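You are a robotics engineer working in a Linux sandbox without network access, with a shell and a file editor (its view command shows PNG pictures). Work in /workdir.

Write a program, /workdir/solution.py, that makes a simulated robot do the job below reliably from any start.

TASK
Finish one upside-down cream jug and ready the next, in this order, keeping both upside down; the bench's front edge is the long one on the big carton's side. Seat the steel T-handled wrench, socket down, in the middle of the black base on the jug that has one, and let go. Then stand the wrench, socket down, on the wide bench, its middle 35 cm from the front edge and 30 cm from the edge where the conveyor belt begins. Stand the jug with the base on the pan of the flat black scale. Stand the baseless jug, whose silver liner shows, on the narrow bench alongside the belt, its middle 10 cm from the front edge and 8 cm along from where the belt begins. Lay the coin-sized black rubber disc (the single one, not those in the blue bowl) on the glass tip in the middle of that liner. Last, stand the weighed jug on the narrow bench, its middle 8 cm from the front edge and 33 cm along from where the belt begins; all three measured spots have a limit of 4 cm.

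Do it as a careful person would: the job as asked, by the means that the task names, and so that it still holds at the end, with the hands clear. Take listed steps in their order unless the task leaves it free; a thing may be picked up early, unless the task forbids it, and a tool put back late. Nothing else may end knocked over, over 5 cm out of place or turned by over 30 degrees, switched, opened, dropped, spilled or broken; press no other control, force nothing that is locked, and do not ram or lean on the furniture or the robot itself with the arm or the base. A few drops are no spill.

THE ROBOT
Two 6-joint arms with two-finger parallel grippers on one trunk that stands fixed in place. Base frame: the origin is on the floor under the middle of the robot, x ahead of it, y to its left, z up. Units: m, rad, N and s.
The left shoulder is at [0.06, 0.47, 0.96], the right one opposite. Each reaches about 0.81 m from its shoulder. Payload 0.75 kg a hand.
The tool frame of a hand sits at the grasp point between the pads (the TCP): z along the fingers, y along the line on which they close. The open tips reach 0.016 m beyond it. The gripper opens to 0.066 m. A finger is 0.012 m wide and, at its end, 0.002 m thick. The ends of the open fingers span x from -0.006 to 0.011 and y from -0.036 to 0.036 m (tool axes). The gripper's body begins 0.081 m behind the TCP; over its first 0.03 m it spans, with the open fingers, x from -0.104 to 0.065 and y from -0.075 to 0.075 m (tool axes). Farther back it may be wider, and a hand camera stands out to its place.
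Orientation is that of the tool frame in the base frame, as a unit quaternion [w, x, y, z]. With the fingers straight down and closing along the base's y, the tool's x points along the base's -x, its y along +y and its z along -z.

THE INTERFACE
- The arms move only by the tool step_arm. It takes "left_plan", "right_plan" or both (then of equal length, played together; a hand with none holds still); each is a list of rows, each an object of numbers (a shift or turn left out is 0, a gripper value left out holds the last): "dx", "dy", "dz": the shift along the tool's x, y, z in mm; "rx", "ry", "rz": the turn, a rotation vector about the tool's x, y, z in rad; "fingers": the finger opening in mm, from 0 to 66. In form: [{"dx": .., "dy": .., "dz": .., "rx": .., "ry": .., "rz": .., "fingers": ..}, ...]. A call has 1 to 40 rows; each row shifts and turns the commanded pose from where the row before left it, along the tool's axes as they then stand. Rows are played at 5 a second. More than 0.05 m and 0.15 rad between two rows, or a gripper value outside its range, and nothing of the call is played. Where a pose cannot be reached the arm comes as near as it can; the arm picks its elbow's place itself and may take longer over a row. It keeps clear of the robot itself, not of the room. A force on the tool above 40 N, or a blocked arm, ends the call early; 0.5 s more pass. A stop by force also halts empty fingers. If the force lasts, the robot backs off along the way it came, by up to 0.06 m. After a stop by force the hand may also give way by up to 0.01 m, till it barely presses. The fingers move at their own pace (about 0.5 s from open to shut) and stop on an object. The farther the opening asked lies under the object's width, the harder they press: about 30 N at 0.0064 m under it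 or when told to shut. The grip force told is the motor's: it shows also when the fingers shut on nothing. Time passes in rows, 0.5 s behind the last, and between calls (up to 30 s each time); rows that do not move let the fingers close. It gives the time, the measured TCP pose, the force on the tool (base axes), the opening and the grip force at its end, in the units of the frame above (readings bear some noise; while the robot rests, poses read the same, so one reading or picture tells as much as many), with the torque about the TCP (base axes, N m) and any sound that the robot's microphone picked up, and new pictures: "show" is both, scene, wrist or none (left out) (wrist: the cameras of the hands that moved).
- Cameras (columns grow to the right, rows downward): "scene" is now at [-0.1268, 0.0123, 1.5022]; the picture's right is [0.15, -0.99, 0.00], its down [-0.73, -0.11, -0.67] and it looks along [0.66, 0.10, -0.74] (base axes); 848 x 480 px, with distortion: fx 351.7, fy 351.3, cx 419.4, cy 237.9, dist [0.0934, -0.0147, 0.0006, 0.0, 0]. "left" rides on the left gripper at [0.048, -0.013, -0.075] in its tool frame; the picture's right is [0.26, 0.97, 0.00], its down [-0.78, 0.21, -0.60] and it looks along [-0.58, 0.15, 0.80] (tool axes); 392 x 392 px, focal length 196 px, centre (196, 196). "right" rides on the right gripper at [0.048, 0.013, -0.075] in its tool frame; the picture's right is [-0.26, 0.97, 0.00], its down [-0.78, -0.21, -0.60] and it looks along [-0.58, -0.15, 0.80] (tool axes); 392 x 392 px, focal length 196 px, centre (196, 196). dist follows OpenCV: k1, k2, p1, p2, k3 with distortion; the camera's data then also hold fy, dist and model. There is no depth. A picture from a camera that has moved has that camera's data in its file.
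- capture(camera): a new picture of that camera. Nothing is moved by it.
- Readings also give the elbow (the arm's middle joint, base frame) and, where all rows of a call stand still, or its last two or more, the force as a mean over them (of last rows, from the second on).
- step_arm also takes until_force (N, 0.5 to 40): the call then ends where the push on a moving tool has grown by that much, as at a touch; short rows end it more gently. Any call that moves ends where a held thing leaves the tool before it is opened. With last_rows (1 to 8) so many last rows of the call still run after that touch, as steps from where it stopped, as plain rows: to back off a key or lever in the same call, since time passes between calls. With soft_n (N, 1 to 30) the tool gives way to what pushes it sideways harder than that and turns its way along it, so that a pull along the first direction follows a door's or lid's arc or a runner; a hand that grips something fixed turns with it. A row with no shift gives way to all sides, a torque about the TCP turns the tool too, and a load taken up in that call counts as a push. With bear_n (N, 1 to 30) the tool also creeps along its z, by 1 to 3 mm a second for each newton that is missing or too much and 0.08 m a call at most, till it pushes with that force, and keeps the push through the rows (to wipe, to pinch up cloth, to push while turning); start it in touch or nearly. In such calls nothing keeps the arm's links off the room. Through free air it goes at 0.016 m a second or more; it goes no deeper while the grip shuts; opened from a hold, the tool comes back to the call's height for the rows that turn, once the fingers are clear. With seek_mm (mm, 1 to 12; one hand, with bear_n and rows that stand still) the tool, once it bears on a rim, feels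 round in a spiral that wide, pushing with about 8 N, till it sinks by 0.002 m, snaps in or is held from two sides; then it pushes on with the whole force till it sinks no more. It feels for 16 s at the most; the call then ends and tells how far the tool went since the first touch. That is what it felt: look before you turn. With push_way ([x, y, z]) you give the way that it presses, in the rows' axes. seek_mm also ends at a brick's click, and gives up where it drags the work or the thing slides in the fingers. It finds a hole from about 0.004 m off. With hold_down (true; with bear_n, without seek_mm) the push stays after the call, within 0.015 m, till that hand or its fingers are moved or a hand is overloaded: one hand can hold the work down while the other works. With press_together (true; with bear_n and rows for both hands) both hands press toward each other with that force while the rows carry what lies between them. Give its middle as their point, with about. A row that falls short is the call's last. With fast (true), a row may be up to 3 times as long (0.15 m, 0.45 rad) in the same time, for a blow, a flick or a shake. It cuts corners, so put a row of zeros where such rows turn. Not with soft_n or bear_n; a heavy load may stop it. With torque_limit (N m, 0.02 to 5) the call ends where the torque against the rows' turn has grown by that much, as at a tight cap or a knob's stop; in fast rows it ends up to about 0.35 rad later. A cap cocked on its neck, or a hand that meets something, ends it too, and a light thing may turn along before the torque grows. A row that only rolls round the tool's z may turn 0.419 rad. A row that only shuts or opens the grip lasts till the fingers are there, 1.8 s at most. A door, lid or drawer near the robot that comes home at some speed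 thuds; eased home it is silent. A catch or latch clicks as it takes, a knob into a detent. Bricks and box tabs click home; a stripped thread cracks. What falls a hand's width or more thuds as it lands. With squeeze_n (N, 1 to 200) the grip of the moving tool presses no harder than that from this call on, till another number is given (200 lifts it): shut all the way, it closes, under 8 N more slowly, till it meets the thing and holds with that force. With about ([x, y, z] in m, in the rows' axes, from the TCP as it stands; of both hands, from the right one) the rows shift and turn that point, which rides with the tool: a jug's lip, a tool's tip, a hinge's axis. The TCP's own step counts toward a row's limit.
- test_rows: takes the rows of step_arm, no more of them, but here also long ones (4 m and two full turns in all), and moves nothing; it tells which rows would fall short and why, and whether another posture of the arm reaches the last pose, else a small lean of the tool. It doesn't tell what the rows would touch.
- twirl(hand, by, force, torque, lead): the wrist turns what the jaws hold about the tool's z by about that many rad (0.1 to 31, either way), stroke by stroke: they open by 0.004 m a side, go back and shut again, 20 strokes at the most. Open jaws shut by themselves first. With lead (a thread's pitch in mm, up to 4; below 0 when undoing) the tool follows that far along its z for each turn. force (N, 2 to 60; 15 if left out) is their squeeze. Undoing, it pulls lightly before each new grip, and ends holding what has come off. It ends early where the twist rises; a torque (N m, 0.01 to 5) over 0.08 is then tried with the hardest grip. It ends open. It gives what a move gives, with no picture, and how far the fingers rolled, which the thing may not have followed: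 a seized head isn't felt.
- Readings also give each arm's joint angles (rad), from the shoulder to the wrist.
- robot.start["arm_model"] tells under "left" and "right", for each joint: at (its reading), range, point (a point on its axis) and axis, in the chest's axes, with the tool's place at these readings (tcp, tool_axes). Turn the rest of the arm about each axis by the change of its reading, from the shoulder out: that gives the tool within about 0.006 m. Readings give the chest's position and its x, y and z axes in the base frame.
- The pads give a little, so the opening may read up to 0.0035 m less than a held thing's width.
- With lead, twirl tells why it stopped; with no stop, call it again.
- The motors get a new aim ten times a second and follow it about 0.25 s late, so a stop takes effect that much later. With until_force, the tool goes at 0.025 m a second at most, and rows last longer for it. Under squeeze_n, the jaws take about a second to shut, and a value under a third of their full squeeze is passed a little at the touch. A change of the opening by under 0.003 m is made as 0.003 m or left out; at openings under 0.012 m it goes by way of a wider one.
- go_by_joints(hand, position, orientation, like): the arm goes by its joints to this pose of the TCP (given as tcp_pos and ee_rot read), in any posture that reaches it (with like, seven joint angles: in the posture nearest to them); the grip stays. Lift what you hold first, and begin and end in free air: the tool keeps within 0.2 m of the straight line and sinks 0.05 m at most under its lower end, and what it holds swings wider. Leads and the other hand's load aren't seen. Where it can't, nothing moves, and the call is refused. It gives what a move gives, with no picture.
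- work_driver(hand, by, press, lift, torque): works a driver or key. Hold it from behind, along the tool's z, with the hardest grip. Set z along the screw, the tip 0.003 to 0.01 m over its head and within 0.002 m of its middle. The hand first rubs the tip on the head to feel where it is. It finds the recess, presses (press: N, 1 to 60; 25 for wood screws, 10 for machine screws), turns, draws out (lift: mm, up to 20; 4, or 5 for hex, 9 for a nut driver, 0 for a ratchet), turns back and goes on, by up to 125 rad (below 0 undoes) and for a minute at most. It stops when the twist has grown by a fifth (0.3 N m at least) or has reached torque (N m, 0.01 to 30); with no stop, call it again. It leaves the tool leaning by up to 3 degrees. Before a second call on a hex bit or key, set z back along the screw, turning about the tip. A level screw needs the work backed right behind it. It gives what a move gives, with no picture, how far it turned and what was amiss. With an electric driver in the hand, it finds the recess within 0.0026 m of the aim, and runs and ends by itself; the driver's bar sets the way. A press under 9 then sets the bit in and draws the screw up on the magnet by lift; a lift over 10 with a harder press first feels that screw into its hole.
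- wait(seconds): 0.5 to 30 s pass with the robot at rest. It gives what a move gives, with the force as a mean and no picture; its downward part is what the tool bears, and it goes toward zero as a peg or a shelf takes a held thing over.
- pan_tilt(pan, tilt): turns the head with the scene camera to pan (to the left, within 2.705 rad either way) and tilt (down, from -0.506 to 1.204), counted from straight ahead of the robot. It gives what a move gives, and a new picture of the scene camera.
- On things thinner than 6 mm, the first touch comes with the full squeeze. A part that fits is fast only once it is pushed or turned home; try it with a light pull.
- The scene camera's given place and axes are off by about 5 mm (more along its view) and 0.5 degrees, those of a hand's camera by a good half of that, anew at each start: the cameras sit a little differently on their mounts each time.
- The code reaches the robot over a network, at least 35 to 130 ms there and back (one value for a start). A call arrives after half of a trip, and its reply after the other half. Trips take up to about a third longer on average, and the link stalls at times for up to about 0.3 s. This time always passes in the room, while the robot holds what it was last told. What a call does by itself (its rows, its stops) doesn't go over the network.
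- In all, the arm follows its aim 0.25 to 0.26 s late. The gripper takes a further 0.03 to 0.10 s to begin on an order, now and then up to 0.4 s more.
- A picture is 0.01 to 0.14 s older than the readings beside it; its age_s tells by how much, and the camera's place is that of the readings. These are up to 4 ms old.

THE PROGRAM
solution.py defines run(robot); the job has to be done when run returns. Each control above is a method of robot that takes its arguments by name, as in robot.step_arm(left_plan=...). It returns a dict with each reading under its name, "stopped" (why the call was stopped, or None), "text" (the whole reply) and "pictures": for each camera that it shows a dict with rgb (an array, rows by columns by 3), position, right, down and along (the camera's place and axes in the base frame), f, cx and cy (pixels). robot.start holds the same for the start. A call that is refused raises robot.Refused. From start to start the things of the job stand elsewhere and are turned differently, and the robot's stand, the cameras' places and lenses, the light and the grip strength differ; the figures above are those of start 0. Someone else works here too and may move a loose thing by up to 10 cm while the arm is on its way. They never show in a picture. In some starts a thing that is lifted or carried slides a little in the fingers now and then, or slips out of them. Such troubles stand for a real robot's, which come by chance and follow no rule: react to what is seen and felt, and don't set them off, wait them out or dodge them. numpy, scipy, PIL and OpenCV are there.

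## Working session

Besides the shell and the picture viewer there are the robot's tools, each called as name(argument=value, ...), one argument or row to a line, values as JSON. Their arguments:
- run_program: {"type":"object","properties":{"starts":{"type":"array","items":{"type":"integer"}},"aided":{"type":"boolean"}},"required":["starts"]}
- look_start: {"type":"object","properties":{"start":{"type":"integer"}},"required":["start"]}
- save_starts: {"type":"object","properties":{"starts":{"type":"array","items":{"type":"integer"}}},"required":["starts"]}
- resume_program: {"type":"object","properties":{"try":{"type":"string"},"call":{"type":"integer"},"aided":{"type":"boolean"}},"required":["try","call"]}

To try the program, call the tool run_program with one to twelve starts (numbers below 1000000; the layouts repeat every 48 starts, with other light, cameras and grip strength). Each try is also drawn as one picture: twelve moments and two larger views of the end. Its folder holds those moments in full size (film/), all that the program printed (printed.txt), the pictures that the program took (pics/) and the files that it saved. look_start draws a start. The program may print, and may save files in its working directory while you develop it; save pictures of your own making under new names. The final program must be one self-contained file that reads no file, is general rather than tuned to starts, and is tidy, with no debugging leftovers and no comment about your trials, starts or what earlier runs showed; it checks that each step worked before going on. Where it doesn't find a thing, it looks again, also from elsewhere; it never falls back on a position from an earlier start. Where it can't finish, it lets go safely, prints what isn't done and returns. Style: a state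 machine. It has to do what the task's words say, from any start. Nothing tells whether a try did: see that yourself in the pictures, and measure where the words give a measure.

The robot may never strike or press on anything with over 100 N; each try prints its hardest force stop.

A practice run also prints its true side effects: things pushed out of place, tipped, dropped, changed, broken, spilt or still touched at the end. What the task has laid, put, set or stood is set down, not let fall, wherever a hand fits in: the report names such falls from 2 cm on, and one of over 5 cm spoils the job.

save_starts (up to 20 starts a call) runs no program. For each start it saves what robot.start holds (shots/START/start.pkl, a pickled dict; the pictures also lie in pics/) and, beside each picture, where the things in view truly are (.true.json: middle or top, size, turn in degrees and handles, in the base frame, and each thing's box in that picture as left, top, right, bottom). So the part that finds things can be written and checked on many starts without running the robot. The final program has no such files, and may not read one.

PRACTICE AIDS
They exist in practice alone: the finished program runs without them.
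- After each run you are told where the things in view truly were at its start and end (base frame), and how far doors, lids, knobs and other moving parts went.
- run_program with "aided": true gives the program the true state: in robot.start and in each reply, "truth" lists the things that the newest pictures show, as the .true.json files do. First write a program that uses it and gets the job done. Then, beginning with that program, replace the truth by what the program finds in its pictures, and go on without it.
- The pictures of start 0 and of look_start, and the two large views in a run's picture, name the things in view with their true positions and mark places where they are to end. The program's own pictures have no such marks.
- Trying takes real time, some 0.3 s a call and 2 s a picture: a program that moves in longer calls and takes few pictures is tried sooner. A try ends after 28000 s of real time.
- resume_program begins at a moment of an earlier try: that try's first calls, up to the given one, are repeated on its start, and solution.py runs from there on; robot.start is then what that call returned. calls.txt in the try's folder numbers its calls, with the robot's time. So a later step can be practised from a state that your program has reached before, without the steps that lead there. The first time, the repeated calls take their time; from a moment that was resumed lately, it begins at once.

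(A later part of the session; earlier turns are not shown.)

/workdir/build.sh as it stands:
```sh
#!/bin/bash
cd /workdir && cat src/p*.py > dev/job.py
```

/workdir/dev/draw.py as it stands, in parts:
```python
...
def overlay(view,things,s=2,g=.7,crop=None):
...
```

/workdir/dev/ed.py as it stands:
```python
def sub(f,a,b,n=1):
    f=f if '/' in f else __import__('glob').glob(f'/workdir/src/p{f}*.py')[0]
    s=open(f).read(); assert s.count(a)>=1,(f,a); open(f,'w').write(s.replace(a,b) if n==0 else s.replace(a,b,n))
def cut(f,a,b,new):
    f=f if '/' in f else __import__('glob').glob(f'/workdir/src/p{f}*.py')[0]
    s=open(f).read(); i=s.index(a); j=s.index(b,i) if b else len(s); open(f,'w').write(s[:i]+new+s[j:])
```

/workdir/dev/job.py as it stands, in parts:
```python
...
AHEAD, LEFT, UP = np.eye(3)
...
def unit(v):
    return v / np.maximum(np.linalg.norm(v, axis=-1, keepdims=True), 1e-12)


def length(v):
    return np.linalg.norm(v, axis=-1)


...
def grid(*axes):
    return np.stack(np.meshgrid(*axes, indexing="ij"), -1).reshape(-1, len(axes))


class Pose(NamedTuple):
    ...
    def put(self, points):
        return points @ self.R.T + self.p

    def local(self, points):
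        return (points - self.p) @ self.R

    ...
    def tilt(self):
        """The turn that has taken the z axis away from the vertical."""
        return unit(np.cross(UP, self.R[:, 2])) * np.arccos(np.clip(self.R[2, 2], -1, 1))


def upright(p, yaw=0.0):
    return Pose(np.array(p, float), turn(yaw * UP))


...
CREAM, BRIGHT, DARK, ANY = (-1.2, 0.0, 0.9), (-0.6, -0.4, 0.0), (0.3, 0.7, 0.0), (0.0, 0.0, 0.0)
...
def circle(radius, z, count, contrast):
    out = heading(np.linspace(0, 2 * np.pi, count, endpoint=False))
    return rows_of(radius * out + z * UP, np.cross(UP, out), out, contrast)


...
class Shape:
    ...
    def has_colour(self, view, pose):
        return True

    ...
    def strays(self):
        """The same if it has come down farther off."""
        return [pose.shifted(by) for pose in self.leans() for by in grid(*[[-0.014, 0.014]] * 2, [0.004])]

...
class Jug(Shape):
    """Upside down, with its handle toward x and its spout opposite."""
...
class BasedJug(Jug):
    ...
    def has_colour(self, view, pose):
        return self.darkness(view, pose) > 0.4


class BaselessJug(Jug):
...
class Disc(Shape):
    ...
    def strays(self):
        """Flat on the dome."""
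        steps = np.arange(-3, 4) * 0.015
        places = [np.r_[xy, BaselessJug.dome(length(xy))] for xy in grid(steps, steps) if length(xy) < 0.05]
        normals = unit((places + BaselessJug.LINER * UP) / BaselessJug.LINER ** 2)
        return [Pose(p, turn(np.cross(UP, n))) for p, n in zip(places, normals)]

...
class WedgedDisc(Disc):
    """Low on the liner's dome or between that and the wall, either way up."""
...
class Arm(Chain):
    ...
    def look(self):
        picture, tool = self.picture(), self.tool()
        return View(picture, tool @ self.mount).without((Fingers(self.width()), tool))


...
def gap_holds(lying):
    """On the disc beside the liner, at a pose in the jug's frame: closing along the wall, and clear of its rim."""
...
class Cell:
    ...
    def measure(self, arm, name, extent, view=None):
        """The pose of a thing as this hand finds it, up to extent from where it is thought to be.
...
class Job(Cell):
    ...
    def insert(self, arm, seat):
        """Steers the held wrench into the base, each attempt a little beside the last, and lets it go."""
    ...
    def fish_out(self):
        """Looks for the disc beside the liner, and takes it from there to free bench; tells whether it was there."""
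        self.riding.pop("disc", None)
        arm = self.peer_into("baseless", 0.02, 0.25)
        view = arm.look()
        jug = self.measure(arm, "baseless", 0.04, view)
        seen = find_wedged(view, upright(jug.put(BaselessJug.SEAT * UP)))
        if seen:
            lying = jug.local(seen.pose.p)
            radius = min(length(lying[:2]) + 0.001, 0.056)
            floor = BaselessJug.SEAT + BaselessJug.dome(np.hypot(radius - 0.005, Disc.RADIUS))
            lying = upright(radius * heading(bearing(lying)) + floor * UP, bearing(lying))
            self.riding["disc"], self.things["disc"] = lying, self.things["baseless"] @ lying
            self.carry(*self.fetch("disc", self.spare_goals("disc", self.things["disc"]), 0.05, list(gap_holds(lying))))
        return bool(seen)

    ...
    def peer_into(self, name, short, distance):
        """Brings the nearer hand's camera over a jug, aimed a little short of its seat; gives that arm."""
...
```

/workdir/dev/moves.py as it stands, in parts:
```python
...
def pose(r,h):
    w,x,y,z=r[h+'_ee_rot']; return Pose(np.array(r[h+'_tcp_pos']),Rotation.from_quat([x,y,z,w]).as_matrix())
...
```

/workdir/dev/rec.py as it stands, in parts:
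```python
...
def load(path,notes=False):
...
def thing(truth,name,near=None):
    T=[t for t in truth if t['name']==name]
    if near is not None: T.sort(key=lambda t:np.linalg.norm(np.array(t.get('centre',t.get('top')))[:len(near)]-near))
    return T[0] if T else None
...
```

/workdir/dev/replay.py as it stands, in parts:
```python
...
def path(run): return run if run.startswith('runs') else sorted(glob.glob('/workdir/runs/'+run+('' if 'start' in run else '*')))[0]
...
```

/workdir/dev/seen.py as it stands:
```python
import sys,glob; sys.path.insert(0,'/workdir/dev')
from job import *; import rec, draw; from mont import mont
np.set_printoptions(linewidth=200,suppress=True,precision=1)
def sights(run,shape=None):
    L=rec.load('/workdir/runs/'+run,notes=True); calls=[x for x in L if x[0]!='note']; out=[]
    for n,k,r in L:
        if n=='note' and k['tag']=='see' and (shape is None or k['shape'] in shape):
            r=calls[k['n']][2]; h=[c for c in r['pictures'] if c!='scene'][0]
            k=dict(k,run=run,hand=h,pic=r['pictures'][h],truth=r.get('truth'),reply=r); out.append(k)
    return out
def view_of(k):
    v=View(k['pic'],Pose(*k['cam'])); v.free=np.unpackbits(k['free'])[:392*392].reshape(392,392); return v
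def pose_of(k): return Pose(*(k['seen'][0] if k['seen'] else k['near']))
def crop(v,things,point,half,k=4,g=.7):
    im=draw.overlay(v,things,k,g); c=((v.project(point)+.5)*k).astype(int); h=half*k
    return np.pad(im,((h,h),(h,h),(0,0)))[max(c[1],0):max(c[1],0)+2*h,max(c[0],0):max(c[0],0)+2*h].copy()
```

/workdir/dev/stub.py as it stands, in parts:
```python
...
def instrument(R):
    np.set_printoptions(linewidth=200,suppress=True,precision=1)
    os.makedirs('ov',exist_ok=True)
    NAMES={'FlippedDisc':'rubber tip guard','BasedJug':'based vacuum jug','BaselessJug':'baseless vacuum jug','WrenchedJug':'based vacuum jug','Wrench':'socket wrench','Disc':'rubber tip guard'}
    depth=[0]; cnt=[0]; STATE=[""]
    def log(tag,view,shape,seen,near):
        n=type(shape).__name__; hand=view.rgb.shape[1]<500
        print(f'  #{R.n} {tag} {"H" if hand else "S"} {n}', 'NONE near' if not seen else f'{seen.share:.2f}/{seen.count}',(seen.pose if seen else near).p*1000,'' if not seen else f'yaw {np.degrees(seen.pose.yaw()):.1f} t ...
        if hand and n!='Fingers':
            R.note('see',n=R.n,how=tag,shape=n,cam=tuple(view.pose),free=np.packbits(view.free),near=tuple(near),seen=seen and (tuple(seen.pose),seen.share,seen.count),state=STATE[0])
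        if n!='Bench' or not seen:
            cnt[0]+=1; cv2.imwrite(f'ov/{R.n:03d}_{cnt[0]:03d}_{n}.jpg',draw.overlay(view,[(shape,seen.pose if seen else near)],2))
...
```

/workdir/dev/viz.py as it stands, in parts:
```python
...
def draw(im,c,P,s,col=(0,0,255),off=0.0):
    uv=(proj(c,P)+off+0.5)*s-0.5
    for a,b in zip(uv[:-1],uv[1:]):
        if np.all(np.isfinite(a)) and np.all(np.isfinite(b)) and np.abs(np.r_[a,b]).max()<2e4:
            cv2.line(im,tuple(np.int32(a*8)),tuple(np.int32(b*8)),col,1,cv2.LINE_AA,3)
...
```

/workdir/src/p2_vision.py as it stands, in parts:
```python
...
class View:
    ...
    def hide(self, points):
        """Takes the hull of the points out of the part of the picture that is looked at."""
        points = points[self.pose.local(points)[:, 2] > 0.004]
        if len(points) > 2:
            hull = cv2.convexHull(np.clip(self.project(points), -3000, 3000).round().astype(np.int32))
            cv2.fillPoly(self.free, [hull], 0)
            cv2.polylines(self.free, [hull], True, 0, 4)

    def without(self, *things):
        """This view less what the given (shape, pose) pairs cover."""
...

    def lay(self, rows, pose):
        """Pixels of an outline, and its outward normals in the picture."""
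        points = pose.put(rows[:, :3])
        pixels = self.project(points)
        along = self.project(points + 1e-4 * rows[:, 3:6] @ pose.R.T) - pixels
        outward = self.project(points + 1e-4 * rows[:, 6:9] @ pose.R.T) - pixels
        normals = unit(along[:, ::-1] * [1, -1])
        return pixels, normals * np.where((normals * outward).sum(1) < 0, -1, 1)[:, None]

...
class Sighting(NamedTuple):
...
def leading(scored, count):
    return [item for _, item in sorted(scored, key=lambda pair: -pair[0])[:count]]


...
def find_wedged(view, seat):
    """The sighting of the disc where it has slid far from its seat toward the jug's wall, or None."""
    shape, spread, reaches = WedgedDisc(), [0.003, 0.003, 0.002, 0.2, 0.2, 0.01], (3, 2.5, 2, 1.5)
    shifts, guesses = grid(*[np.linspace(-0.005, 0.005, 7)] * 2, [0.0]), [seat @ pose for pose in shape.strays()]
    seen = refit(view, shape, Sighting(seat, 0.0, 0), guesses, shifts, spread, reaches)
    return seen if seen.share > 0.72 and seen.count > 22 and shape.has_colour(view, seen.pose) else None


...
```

View /workdir/view/a.png

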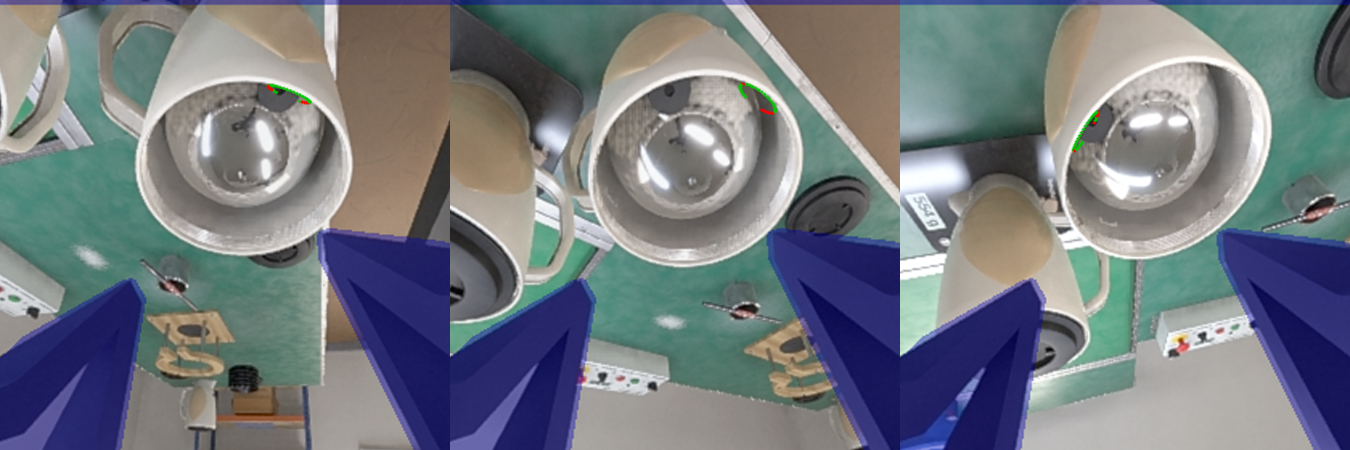

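```bash
cd /workdir && cat > /tmp/e8.py <<'E'
from ed import *
sub('2','''    def lay(self, rows, pose):''','''    def within(self, points):
        """This view less all but the hull of the points."""
        view = self.without()
        view.hide(points)
        view.free = self.free - view.free
        return view

    def lay(self, rows, pose):''')
sub('2','''    shifts, guesses = grid(*[np.linspace(-0.005, 0.005, 7)] * 2, [0.0]), [seat @ pose for pose in shape.strays()]
    seen = refit(view, shape, Sighting(seat, 0.0, 0), guesses, shifts, spread, reaches)
    return seen if seen.share > 0.72 and seen.count > 22 and shape.has_colour(view, seen.pose) else None
''','''    opening = view.within(seat.put(circle(Jug.BORE - 0.004, Jug.top - BaselessJug.SEAT, 40, ANY)[:, :3]))
    guesses = [seat @ pose for pose in shape.strays() if unit((seat @ pose).local(view.pose.p))[2] > 0.4]
    shifts = grid(*[np.linspace(-0.005, 0.005, 7)] * 2, [0.0])
    seen = refit(opening, shape, Sighting(seat, 0.0, 0), guesses, shifts, spread, reaches)
    return seen if seen.share > 0.75 and seen.count > 15 and shape.has_colour(view, seen.pose) else None
''')
sub('6','''        self.riding.pop("disc", None)
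        arm = self.peer_into("baseless", 0.02, 0.25)
        view = arm.look()
        jug = self.measure(arm, "baseless", 0.04, view)
        seen = find_wedged(view, upright(jug.put(BaselessJug.SEAT * UP)))
        if seen:
            lying = jug.local(seen.pose.p)
            radius =''','''        self.riding.pop("disc", None)
        sightings = []
        for _ in range(3):
            with suppress(Trouble):
                arm = self.peer_into("baseless", 0.01, 0.18)
                view = arm.look()
                jug = self.measure(arm, "baseless", 0.04, view)
                seen = find_wedged(view, upright(jug.put(BaselessJug.SEAT * UP)))
                sightings += [(seen.count, jug.local(seen.pose.p))] if seen else []
            if any(count > 30 for count, _ in sightings):
                break
        for lying in leading(sightings, 1):
            radius =''')
sub('6','''list(gap_holds(lying))))
        return bool(seen)''','''list(gap_holds(lying))))
        return bool(sightings)''')
E
PYTHONPATH=dev python3 /tmp/e8.py && ./build.sh && cat > /tmp/wd2.py <<'E'
import sys; sys.path.insert(0,'/workdir/dev')
from seen import *
import pickle,time,job
R=pickle.load(open('/tmp/wd.pkl','rb')); ims=[]
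for k in sights('059_start153',['WedgedDisc','Disc']):
    if k['how'] in('wedged','rest'): R.insert(0,dict(k,t=rec.thing(k['truth'],'rubber tip guard')))
last=[None]; r0=job.refit
def refit(*a): last[0]=r0(*a); return last[0]
job.refit=refit
for k in R:
    v=view_of(k); seat=Pose(*k['near']); sh=WedgedDisc(); t0=time.time()
    ok=job.find_wedged(v,seat) is not None; s=last[0]
    d=s.pose.p-seat.p; T=k['t'] and (np.array(k['t']['centre'])-seat.p)*1000
    gap=(k['t'] and length(T[:2])>35 and abs(T[2])<40) or not k['t']
    if ok or s.share>.72 or gap:
        print(k['run'][:3],k['n'],'OK' if ok else '--','gap' if gap else 'NO ',f'{s.share:.2f}/{s.count}',sh.has_colour(v,s.pose),(d*1000).round(),np.degrees(length(s.pose.tilt())).round(),'err',k['t'] and (d*1000-T).round())
        if k['run'][:3] in('059','054'):
          im=cv2.resize(draw.overlay(v,[(sh,s.pose)],2)[:560,110:670],(280,280)); cv2.putText(im,f"{k['run'][:3]} {k['n']} {ok}",(2,270),0,.6,(0,255,255),2); ims.append(im)
ims=ims[:15]+[np.zeros_like(ims[0])]*(15-len(ims[:15]))
cv2.imwrite('view/a.png',np.vstack([np.hstack(ims[i:i+5]) for i in (0,5,10)]))
E
./py /tmp/wd2.py
```

```text
059 93 -- gap 0.71/24 False [  8. -62.  -8.] 66.0 err [37. -8. 13.]
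059 91 -- gap 0.89/16 False [-31. -46. -15.] 4.0 err [2. 4. 5.]
059 68 OK gap 0.85/22 True [-28. -47. -12.] 18.0 err [2. 4. 8.]
059 66 OK gap 0.81/22 True [-36. -42. -12.] 12.0 err [-6.  9.  7.]
059 32 OK gap 0.95/18 True [-29. -47. -15.] 3.0 err [4. 1. 3.]
059 30 -- gap 0.72/13 False [-33. -44. -15.] 1.0 err [-2.  5.  5.]
059 26 -- gap 1.00/18 False [-33. -45. -15.] 1.0 err [-2.  4.  4.]
047 7 OK gap 0.95/38 True [ -7. -48. -13.] 31.0 err [-4.  2.  2.]
047 30 OK gap 0.86/19 True [ -6. -49. -13.] 35.0 err [-1.  1.  3.]
047 53 OK gap 0.90/36 True [ -8. -49. -14.] 32.0 err [-5.  2.  1.]
047 76 OK gap 0.97/39 True [ -6. -51. -13.] 31.0 err [-1. -1.  3.]
047 91 OK gap 0.93/37 True [ -3. -51. -14.] 35.0 err [2. 1. 4.]
047 95 OK gap 0.85/17 True [ -5. -49. -13.] 35.0 err [-3.  1.  2.]
047 135 OK gap 0.90/36 True [ -3. -50. -13.] 33.0 err [-4.  1.  2.]
047 149 OK gap 0.93/37 True [ -2. -51. -13.] 33.0 err [ 0. -1.  3.]
047 153 OK gap 0.93/37 True [  0. -48. -13.] 35.0 err [1. 1. 2.]
047 176 OK gap 0.88/21 True [  1. -50. -13.] 34.0 err [ 1. -1.  2.]
048 3 -- NO  0.74/25 True [-62.  -2.  -8.] 69.0 err [ -51.   74. -176.]
048 7 OK gap 0.82/33 True [ -5. -56. -14.] 28.0 err [-5.  3.  5.]
048 30 -- gap 0.89/17 False [ -2. -55. -12.] 30.0 err [-1.  3.  7.]
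048 53 OK gap 1.00/40 True [ -5. -57. -16.] 6.0 err [-6.  3.  2.]
048 76 OK gap 0.88/29 True [ -1. -58. -15.] 6.0 err [-1.  0.  3.]
048 99 OK gap 1.00/16 True [ -1. -58. -15.] 2.0 err [-1.  1.  4.]
048 122 OK gap 0.93/37 True [ -5. -56. -15.] 5.0 err [-6.  3.  3.]
048 187 OK gap 0.94/31 True [ -1. -58. -15.] 6.0 err [-1.  0.  4.]
048 230 OK gap 0.94/17 True [ -1. -58. -15.] 2.0 err [-0.  0.  4.]
048 264 OK gap 0.97/39 True [ -5. -56. -15.] 5.0 err [-6.  3.  3.]
042 258 OK gap 0.90/28 True [-34. -40. -12.] 31.0 err [-1. -7. -3.]
042 262 OK gap 0.97/28 True [-30. -39. -13.] 26.0 err [ 5. -6.  0.]
042 285 OK gap 0.95/21 True [-36. -40. -14.] 7.0 err [-0. -7. -2.]
042 308 OK gap 0.97/39 True [-27. -40. -13.] 35.0 err [ 9. -6.  1.]
042 331 OK gap 0.91/21 True [-35. -41. -14.] 2.0 err [ 0. -8. -2.]
042 354 OK gap 0.92/22 True [-34. -40. -13.] 18.0 err [-0. -4. -3.]
042 377 OK gap 0.97/39 True [-29. -39. -13.] 36.0 err [ 9. -5.  1.]
042 400 OK gap 0.90/19 True [-34. -40. -15.] 3.0 err [ 1. -7. -2.]
042 423 OK gap 0.96/22 True [-35. -40. -13.] 18.0 err [-0. -5. -2.]
042 446 OK gap 0.97/39 True [-27. -40. -13.] 37.0 err [ 9. -5.  0.]
042 469 OK gap 0.86/18 True [-35. -39. -15.] 1.0 err [-0. -6. -2.]
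042 492 OK gap 1.00/22 True [-37. -40. -15.] 3.0 err [-2. -4. -5.]
054 247 -- gap 0.56/19 False [-44.  36. -13.] 38.0 err [ 16.  47. -15.]
054 251 -- gap 0.53/18 True [-52.  26. -13.] 43.0 err [ 11.  38. -11.]
054 307 -- gap 0.76/13 True [-56. -31. -12.] 36.0 err [  5. -19. -15.]
054 330 -- gap 0.55/12 True [-49. -24. -15.] 9.0 err [ 15. -11. -14.]
054 353 -- gap 0.47/16 False [18. 38. -7.] 30.0 err None
```

View /workdir/view/a.png

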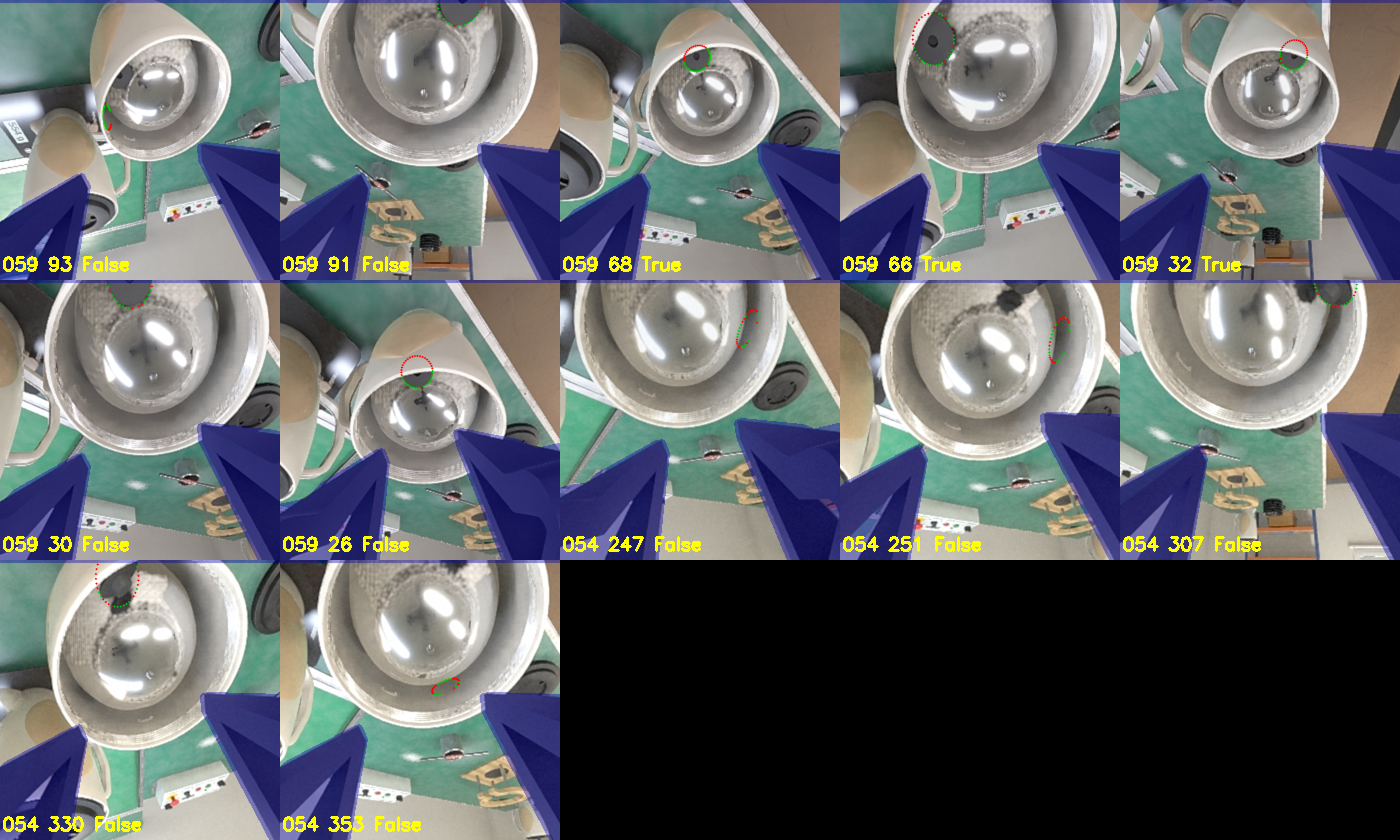

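```bash
cd /workdir; ls; wc -l src/*.py dev/job.py; awk 'length>120' dev/job.py | head; cat build.sh
```

```text
build.sh
dev
pics
py
runs
shots
solution.py
solution_run050.py
src
src_bak_0340
src_bak_0430
src_bak_0600
src_bak_0730
src_bak_0840
src_bak_1100
src_bak_1330
src_bak_1420
src_bak_1430
src_bak_1550
src_bak_1720
src_bak_1750
src_bak_1937
start0
tab.py
view
   106 src/p0_head.py
   486 src/p1_shapes.py
   260 src/p2_vision.py
   417 src/p3_arm.py
    87 src/p4_holds.py
   488 src/p5_cell.py
   437 src/p6_job.py
  2281 dev/job.py
  4562 total
#!/bin/bash
cd /workdir && cat src/p*.py > dev/job.py
```

```bash
cd /workdir; cat src/p6*.py
```

```text
# ---------------------------------------------------------------- the job

SPOTS = {"wrench": (0.35, 0.30), "baseless": (0.10, -0.08), "based": (0.08, -0.33)}
SPOT_LIMIT, HEAD_ERROR = 0.04, 0.008
SPARE_SPOTS = grid([0.07, 0.15, 0.23], np.linspace(-0.33, 0.15, 7))
SEAT_LIMITS = {"wrench": (0.004, 0.003, 0.09), "disc": (0.003, 0.0025, 0.15)}    # aside, too high, leaning
MOST_TRIES, MOST_NUDGES = 18, 3


class Job(Cell):
    """Each state looks whether its step is done. If so it names the next state, else it acts and looks again."""

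    STEPS = {
        "prepare": "getting ready",
        "seat_wrench": "seating the wrench in the base",
        "stand_wrench": "standing the wrench on the wide bench",
        "weigh_jug": "standing the jug with the base on the scale",
        "stand_baseless": "standing the baseless jug on the narrow bench",
        "lay_disc": "laying the disc on the glass tip",
        "stand_weighed": "standing the weighed jug on the narrow bench",
        "look_over": "making sure that all still stands",
    }

    def __init__(self, robot):
        super().__init__(robot)
        self.weighed, self.nudges = False, 0
        self.slants = cycle([0.0, 0.7, -0.7])    # so that looks at the same thing differ

    def run(self):
        state, tries = "prepare", dict.fromkeys(self.STEPS, 0)
        while state in self.STEPS and tries[state] < MOST_TRIES:
            tries[state] += 1
            try:
                if any(arm.load for arm in self.arms.values()):
                    raise Trouble("a hand is not free")
                state = getattr(self, state)()
                if not tries.get(state):
                    self.tried_holds.clear()
            except Trouble as trouble:
                print(f"Trouble while {self.STEPS[state]}: {trouble}.")
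                tries[state] += 2 * isinstance(trouble, Lost)
                self.let_go()
        if state == "done":
            print("The job is done.")
        else:
            self.give_up()
            print("Not done: " + "; ".join(list(self.STEPS.values())[list(self.STEPS).index(state):]) + ".")

    # ---- the states

    def prepare(self):
        for arm in self.arms.values():
            if not arm.mount:
                arm.reset()
                self.calibrate(arm)
                self.park(but=self.arms["right"] if arm.hand == "left" else None)
        return "seat_wrench"

    def seat_wrench(self):
        if self.is_seated("wrench"):
            return "stand_wrench"
        self.survey("based", "wrench")
        jug, wrench = self.things["based"], self.things["wrench"]
        seats = [jug @ upright(BasedJug.SEAT * UP, np.pi / 4 + k * np.pi / 2) for k in range(4)]
        goals = [(seat, 0.3 * abs(wrap(seat.yaw() - wrench.yaw())) + self.onward_strain(seat)) for seat in seats]
        arm, seat = self.fetch("wrench", goals, 0.03)
        self.persist(self.insert, arm, jug.inverse() @ seat)
        return "seat_wrench"

    def stand_wrench(self):
        if self.on_jug("wrench") and "wrench" not in self.riding:
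            self.inspect("wrench", afresh=True)
        self.survey("wrench")
        if self.stands_on("wrench", self.spot_of("wrench")):
            return "weigh_jug"
        self.move_to("wrench", self.spot_of("wrench"), 0.028)
        return "stand_wrench"

    def weigh_jug(self):
        if not self.weighed:
            self.survey("based", "scale")
            self.weighed = self.stands_on("based", self.pan())
        if self.weighed:
            return "stand_baseless"
        self.move_to("based", self.pan(), 0.04, [self.spot_of("baseless").p])
        return "weigh_jug"

    def stand_baseless(self):
        self.survey("baseless")
        if self.stands_on("baseless", self.spot_of("baseless")):
            return "lay_disc"
        later = self.spot_of("based").p
        self.move_to("baseless", self.spot_of("baseless"), 0.022, [later, later + 0.07 * LEFT])
        return "stand_baseless"

    def lay_disc(self):
        if self.is_seated("disc"):
            return "stand_weighed"
        if self.on_jug("disc") and ("disc" not in self.riding or self.is_wedged()) and self.fish_out():
            return "lay_disc"
        self.nudges += 1
        if "disc" in self.riding and self.nudges <= MOST_NUDGES and self.nudge_disc():
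            return "lay_disc"
        self.nudges = 0
        self.survey("baseless", "disc")
        if self.is_flipped:
            self.turn_over()
            return "lay_disc"
        jug = self.things["baseless"]
        goals = [(upright(jug.put(BaselessJug.SEAT * UP), yaw), 0.2 * abs(yaw)) for yaw in ALL_ROUND]
        arm, seat = self.fetch("disc", goals, 0.03)
        self.lay(arm, jug.inverse() @ seat)
        return "lay_disc"

    def stand_weighed(self):
        self.survey("based")
        if self.stands_on("based", self.spot_of("based")):
            return "look_over"
        self.move_to("based", self.spot_of("based"), 0.02)
        return "stand_weighed"

    def look_over(self):
        self.survey(*SPOTS)
        for name, state in zip(SPOTS, ("stand_wrench", "stand_baseless", "stand_weighed")):
            if not self.stands_on(name, self.spot_of(name), slack=HEAD_ERROR):
                return state
        return "done"

    # ---- where things belong

    def spot_of(self, name):
        return self.bench @ upright((*SPOTS[name], 0.0))

    def middle_of(self, name, place):
        """The point of a thing that belongs over the place: on the pan, that is the jug's axis."""
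        return SHAPES[name].middle if place.p[2] < BENCH_HEIGHT + 0.005 else np.zeros(3)

    def stands_on(self, name, place, slack=0.0):
        miss = self.things[name].put(self.middle_of(name, place)) - place.p
        limit = SPOT_LIMIT - HEAD_ERROR - length(SHAPES[name].middle) + slack
        return name not in self.fallen and length(miss[:2]) < limit and abs(miss[2]) < 0.05

    def goals(self, name, start, place, later=()):
        """The poses that put a thing on a place, with their costs in turning, crowding and blocking later places."""
        shape, goals = SHAPES[name], []
        is_jug = isinstance(shape, Jug)
        for by in np.linspace(-1.8, 1.8, 19) if is_jug else ALL_ROUND:
            goal = upright(place.p, start.yaw() + by) @ upright(-self.middle_of(name, place))
            way = [upright(start.p + (goal.p - start.p) * s, start.yaw() + by * s) for s in (0.25, 0.5, 0.75)] * is_jug
            room = min(self.clearance(pose.put(shape.skin()) + 0.045 * UP, name) for pose in [*way, goal])
            blocking = sum(max(0.13 - length((goal.put(0.13 * AHEAD) - point)[:2]), 0) for point in later)
            if room > 0.002:
                goals.append((goal, (0.6 if is_jug else 0.1) * abs(by) + 150 * max(0.025 - room, 0) + 20 * blocking))
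        return goals

    def spare_goals(self, name, start):
        """The poses on free bench at which a thing may be left for a while, with their costs."""
        goals = []
        for inward, along in SPARE_SPOTS:
            place = self.bench @ upright((inward, along, 0.0))
            room = self.clearance(place.p + np.outer([0.2], UP), name)
            free = self.clearance(place.put(SHAPES[name].skin()) + 0.005 * UP, name) > 0.012
            if free and ("scale" in self.things or inward < 0.1) and length(place.p - start.p) > 0.05:
                goals += [(goal, cost + 60 * max(0.12 - room, 0) + 4 * abs(along))
                          for goal, cost in self.goals(name, start, place)]
        return goals

    def onward_strain(self, seat):
        """How hard it would be for the left hand to take the wrench from this seat."""
        return min(6.0, *(self.arms["left"].strain(seat @ hold.tool) + hold.cost for hold in HOLDS["wrench"]))

    # ---- moving them

    def fetch(self, name, goals, height, holds=None):
        """Takes and lifts a thing so that it can go to one of the goals; gives the arm and that goal."""
        choice = self.choose(name, goals, holds)
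        chosen = choice or self.choose(name, self.spare_goals(name, self.things[name]))
        if not chosen:
            self.false_leads += [(name, self.things[name])] * 2 * (name == "disc")
            raise Trouble(f"no hand can take the {name} where it has to go")
        arm, hold, goal = chosen
        self.take(arm, name, hold)
        self.lift(arm, height)
        if not choice:
            self.carry(arm, goal)
            raise Trouble(f"the {name} had to be set down elsewhere for a better hold")
        return arm, goal

    def move_to(self, name, place, height, later=()):
        self.fallen.discard(name)
        goals = self.goals(name, self.things[name], place, later)
        arm, goal = self.fetch(name, goals, height)
        self.persist(self.carry, arm, [*self.easiest(arm, goals), goal][0])

    def easiest(self, arm, goals):
        """The goals at which this hand can best leave its load, as that now sits in the fingers."""
        name, now = arm.load.name, arm.joints()
        costs = [(cost + self.placing_cost(arm, self.holding(arm, goal.shifted(arm.offset)), name, now), goal)
                 for goal, cost in goals]
        return leading([(-cost, goal) for cost, goal in costs if cost < np.inf], 3)

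    def persist(self, action, arm, target):
        """Tries an action with a load again while that is still held, after a new look at the things."""
        for _ in range(2):
            try:
                return action(arm, target)
            except Trouble as trouble:
                if not arm.holds():
                    raise
                print(f"Trouble with the {arm.load.name}: {trouble}.")
                self.lift_clear(arm)
                if action != self.carry:
                    self.survey(JUG_OF[arm.load.name])
        return action(arm, target)

    def compare(self, arm, seat, extent=0.004):
        """Measures the load and its jug in one picture; gives the seat's pose, and the load's in the seat's frame."""
        view = arm.look()
        self.check_load(arm, view)
        if arm.load.is_askew:
            raise Trouble(f"the {arm.load.name} sits askew in the fingers")
        seat = self.measure(arm, JUG_OF[arm.load.name], extent, view) @ seat
        return seat, seat.inverse() @ arm.tool() @ arm.load.pose

    def steer(self, arm, seat, height, speed=0.04):
        """Moves the load to a height over its seat, which is given in the jug's frame."""
        jug = self.things[JUG_OF[arm.load.name]].shifted(arm.offset)
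        arm.move(self.holding(arm, jug @ seat @ upright(height * UP)), speed=speed)

    def hover(self, arm, seat, lip):
        """Steers the load by the camera till it hangs true over its seat's lip; gives the way on to the seat."""
        self.steer(arm, seat, lip + 0.007)
        for _ in range(10):
            place, miss = self.compare(arm, seat)
            way = place.R @ -miss.p
            if length(way[:2]) > 0.005 or not 0.002 < miss.p[2] - lip < 0.014 or length(turn_of(miss.R)) > 0.035:
                self.steer(arm, seat, lip + 0.007)
            elif length(way[:2]) > 0.001:
                arm.inch(way * [1, 1, 0])
            else:
                return way
        raise Trouble(f"the {arm.load.name} does not come to rest over its seat")

    def offer(self, arm, seat, lip):
        """Lowers the load into its seat till it is held up; gives the height that it then has over the seat."""
        way = self.hover(arm, seat, lip)
        bottom = arm.tool().p[2] + way[2]
        arm.inch(way + 0.002 * UP, lip - 0.001)
        return arm.tool().p[2] - bottom

    def insert(self, arm, seat):
        """Steers the held wrench into the base, each attempt a little beside the last, and lets it go."""
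        over = self.holding(arm, self.things["based"].shifted(arm.offset) @ seat @ upright(0.045 * UP))
        self.travel(arm, over.shifted(over.R @ [-0.012, 0.05 * SIDE[arm.hand], 0.0]), then=over)
        self.compare(arm, seat, 0.04)
        self.steer(arm, seat, 0.03, speed=0.06)
        self.compare(arm, seat, 0.012)
        for attempt in range(5):
            self.offer(arm, seat @ upright(0.0007 * np.sqrt(attempt) * heading(2.4 * attempt)), BasedJug.LIP)
            miss = self.compare(arm, seat)[1]
            if miss.p[2] + Wrench.OUTER * length(miss.tilt()) < BasedJug.LIP - 0.003:
                arm.touch_down(0.004, 0.012)
                return self.release(arm)
            arm.rise(0.01)
        raise Trouble("the wrench does not go into the base")

    def lay(self, arm, seat):
        """Steers the held disc onto the glass tip, which looks a little nearer than it is, and lets it go."""
        jug = self.things["baseless"].shifted(arm.offset)
        tool = self.holding(arm, jug @ seat)
        seat = seat.shifted(-0.0006 * unit(jug.R.T @ tool.R[:, 0] * [1, 1, 0]))
        self.travel(arm, tool.shifted(0.06 * UP), then=tool)
        self.compare(arm, seat, 0.04)
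        self.steer(arm, seat, 0.04, speed=0.06)
        self.compare(arm, seat, 0.012)
        self.steer(arm, seat, 0.025)
        for _ in range(3):
            if self.offer(arm, seat, BaselessJug.LIP) < BaselessJug.LIP + 0.001:
                return self.release(arm)
        raise Trouble("the disc does not come down on the tip")

    def fish_out(self):
        """Looks for the disc beside the liner, and takes it from there to free bench; tells whether it was there."""
        self.riding.pop("disc", None)
        sightings = []
        for _ in range(3):
            with suppress(Trouble):
                arm = self.peer_into("baseless", 0.01, 0.18)
                view = arm.look()
                jug = self.measure(arm, "baseless", 0.04, view)
                seen = find_wedged(view, upright(jug.put(BaselessJug.SEAT * UP)))
                sightings += [(seen.count, jug.local(seen.pose.p))] if seen else []
            if any(count > 30 for count, _ in sightings):
                break
        for lying in leading(sightings, 1):
            radius = min(length(lying[:2]) + 0.001, 0.056)
            floor = BaselessJug.SEAT + BaselessJug.dome(np.hypot(radius - 0.005, Disc.RADIUS))
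            lying = upright(radius * heading(bearing(lying)) + floor * UP, bearing(lying))
            self.riding["disc"], self.things["disc"] = lying, self.things["baseless"] @ lying
            self.carry(*self.fetch("disc", self.spare_goals("disc", self.things["disc"]), 0.05, list(gap_holds(lying))))
        return bool(sightings)

    def turn_over(self):
        """Turns the disc on edge and drags it over free bench, so that it keels over with its knob up."""
        if not self.on_jug("disc"):
            self.things["disc"] = upright((*self.things["disc"].p[:2], BENCH_HEIGHT + Disc.HEIGHT))
        arm, _ = self.fetch("disc", [(self.things["disc"], 0.0)], 0.04, list(steep_holds()))
        now, options = arm.joints(), []
        for place, yaw in product(SPARE_SPOTS, ALL_ROUND):
            middle, way = self.bench.put(np.r_[place, 0.017]), 0.035 * heading(yaw)
            line = middle + np.outer([-1, 0, 1], way - 0.007 * UP)
            if self.gaps(line)[:-1].min() > 0.04:
                R = fingers_down(middle, yaw, -0.7).R @ arm.load.pose.R
                tools = [self.holding(arm, Pose(p + arm.offset, R)) for p in line[::2]]
                cost = sum(self.placing_cost(arm, tool, "disc", now) for tool in tools)
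                options += [(-cost - 5 * length(tools[0].p - arm.tool().p), (tools[0], way))] * bool(cost < np.inf)
        if not options:
            raise Trouble("there is no room to turn the disc over")
        tool, way = leading(options, 1)[0]
        self.travel(arm, tool.shifted(0.02 * UP), then=tool)
        arm.move(tool, speed=0.04)
        self.is_flipped = False
        arm.touch_down(0.005, 0.0, way / 3)
        self.release(arm)

    def nudge_disc(self):
        """Pushes a disc that leans on the glass tip home, by shutting the fingers part way along its slope."""
        lying = self.riding["disc"]
        aside, downhill = length(lying.p[:2]), unit(lying.R[:, 2] * [1, 1, 0])
        if self.is_flipped or aside > Disc.RADIUS or length(lying.tilt()) < 0.2:
            return False
        self.riding["disc"] = upright(BaselessJug.SEAT * UP - 0.002 * (downhill + UP), bearing(downhill))
        self.things["disc"] = self.things["baseless"] @ self.riding["disc"]
        holds = [hold._replace(opening=min(hold.opening + 2 * aside, WIDE_OPEN))
                 for hold in HOLDS["disc"] if abs(hold.tool.R[0, 1]) > 0.99]
        choice = self.choose("disc", [(self.things["disc"], 0.0)], holds)
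        if choice:
            arm, hold, _ = choice
            self.approach(arm, "disc", hold)
            arm.grip(0.028, hold.force)
            self.withdraw(arm, hold.opening)
        return bool(choice)

    def peer_into(self, name, short, distance):
        """Brings the nearer hand's camera over a jug, aimed a little short of its seat; gives that arm."""
        point = self.things[name].put(SHAPES[name].SEAT * UP)
        arm = min(self.arms.values(), key=lambda arm: length(arm.shoulder - point))
        yaw = bearing(point - arm.shoulder) + next(self.slants)
        aim = point - short * heading(yaw) + arm.offset
        self.travel(arm, self.vantage(arm, fingers_down(point, yaw, 0.2), aim, distance))
        return arm

    def inspect(self, name, afresh):
        """Looks how a thing lies on its jug, from where the hand is or afresh; gives its pose in the seat's frame."""
        under, height = JUG_OF[name], SHAPES[JUG_OF[name]].SEAT * UP
        self.riding.pop(name, None)
        if afresh:
            self.survey(under)
            arm = self.peer_into(under, 0.0, 0.18 if name == "disc" else 0.21)
        else:
            arm = min(self.arms.values(), key=lambda arm: length(arm.tool().p - self.things[under].put(height)))
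        with suppress(Trouble):
            view = arm.look()
            jug = self.measure(arm, under, 0.04 if afresh else 0.012, view)
            seat = upright(jug.put(height), self.things[name].yaw())
            seen = find_resting(view, SHAPES[name], seat)
            if seen.share > 0.6 and seen.count > 35:
                self.riding[name], self.things[name] = jug.inverse() @ seen.pose, seen.pose.shifted(-arm.offset)
                return seat.inverse() @ seen.pose
        return None

    def is_seated(self, name):
        """Whether a thing lies in its seat; where the first look leaves doubt, a second one decides."""
        for afresh in (False, True):
            miss = self.on_jug(name) and self.inspect(name, afresh)
            if miss:
                worst = np.max(np.array([length(miss.p[:2]), miss.p[2], length(miss.tilt())]) / SEAT_LIMITS[name])
                if worst < 1:
                    self.riding[name] = upright(self.riding[name].p - miss.p[2] * UP, self.riding[name].yaw())
                if not 1 <= worst < 2:
                    return worst < 1
        return False

    def let_go(self):
        """Sets down what a hand still holds on free bench, and frees the hands."""
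        self.riding.clear()
        for arm in self.arms.values():
            if arm.holds() and self.is_stranded(arm):
                with suppress(Trouble):
                    self.set_down(arm, 0.08)
            if arm.holds():
                self.lift_clear(arm)
            for goal in self.refuges(arm) if arm.holds() else ():
                if arm.holds():
                    with suppress(Trouble):
                        self.carry(arm, goal)
            with suppress(Trouble):
                if arm.load and not arm.holds():
                    self.fallen.add(arm.load.name)
                    self.unload(arm)
                if not arm.load and arm.tool().p[2] < HIGH:
                    arm.grip(np.clip(arm.width(), 0.04, WIDE_OPEN))
                    arm.move(backed(arm.tool(), 0.05), speed=0.06)
                    arm.reset()

    def is_stranded(self, arm):
        """Whether the load hangs low over free bench, too far out to be carried off."""
        pose = (arm.tool() @ arm.load.pose).shifted(-arm.offset)
        below = upright((*pose.p[:2], BENCH_HEIGHT), pose.yaw())
        return (arm.is_overdrawn(arm.joints()) and pose.p[2] < BENCH_HEIGHT + 0.08
                and self.clearance(below.put(arm.load.shape.skin())) > 0.005)

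    def refuges(self, arm):
        """The best poses at which this hand can leave its load."""
        name, origin = arm.load.name, arm.load.origin.shifted(-arm.offset)
        now = (arm.tool() @ arm.load.pose).shifted(-arm.offset)
        goals = self.spare_goals(name, now)
        if name == "wrench":
            goals += self.goals(name, now, self.spot_of(name))
        if origin.p[2] < BENCH_HEIGHT + 0.05:
            goals.append((upright(origin.p, origin.yaw()), -5.0))
        return self.easiest(arm, goals)

    def give_up(self):
        """Lowers what could not be put aside where it is, and takes the hands away."""
        for arm in self.arms.values():
            if arm.holds():
                with suppress(Trouble):
                    self.set_down(arm, 0.4)
        with suppress(Trouble):
            self.park()


def run(robot):
    Job(robot).run()
```

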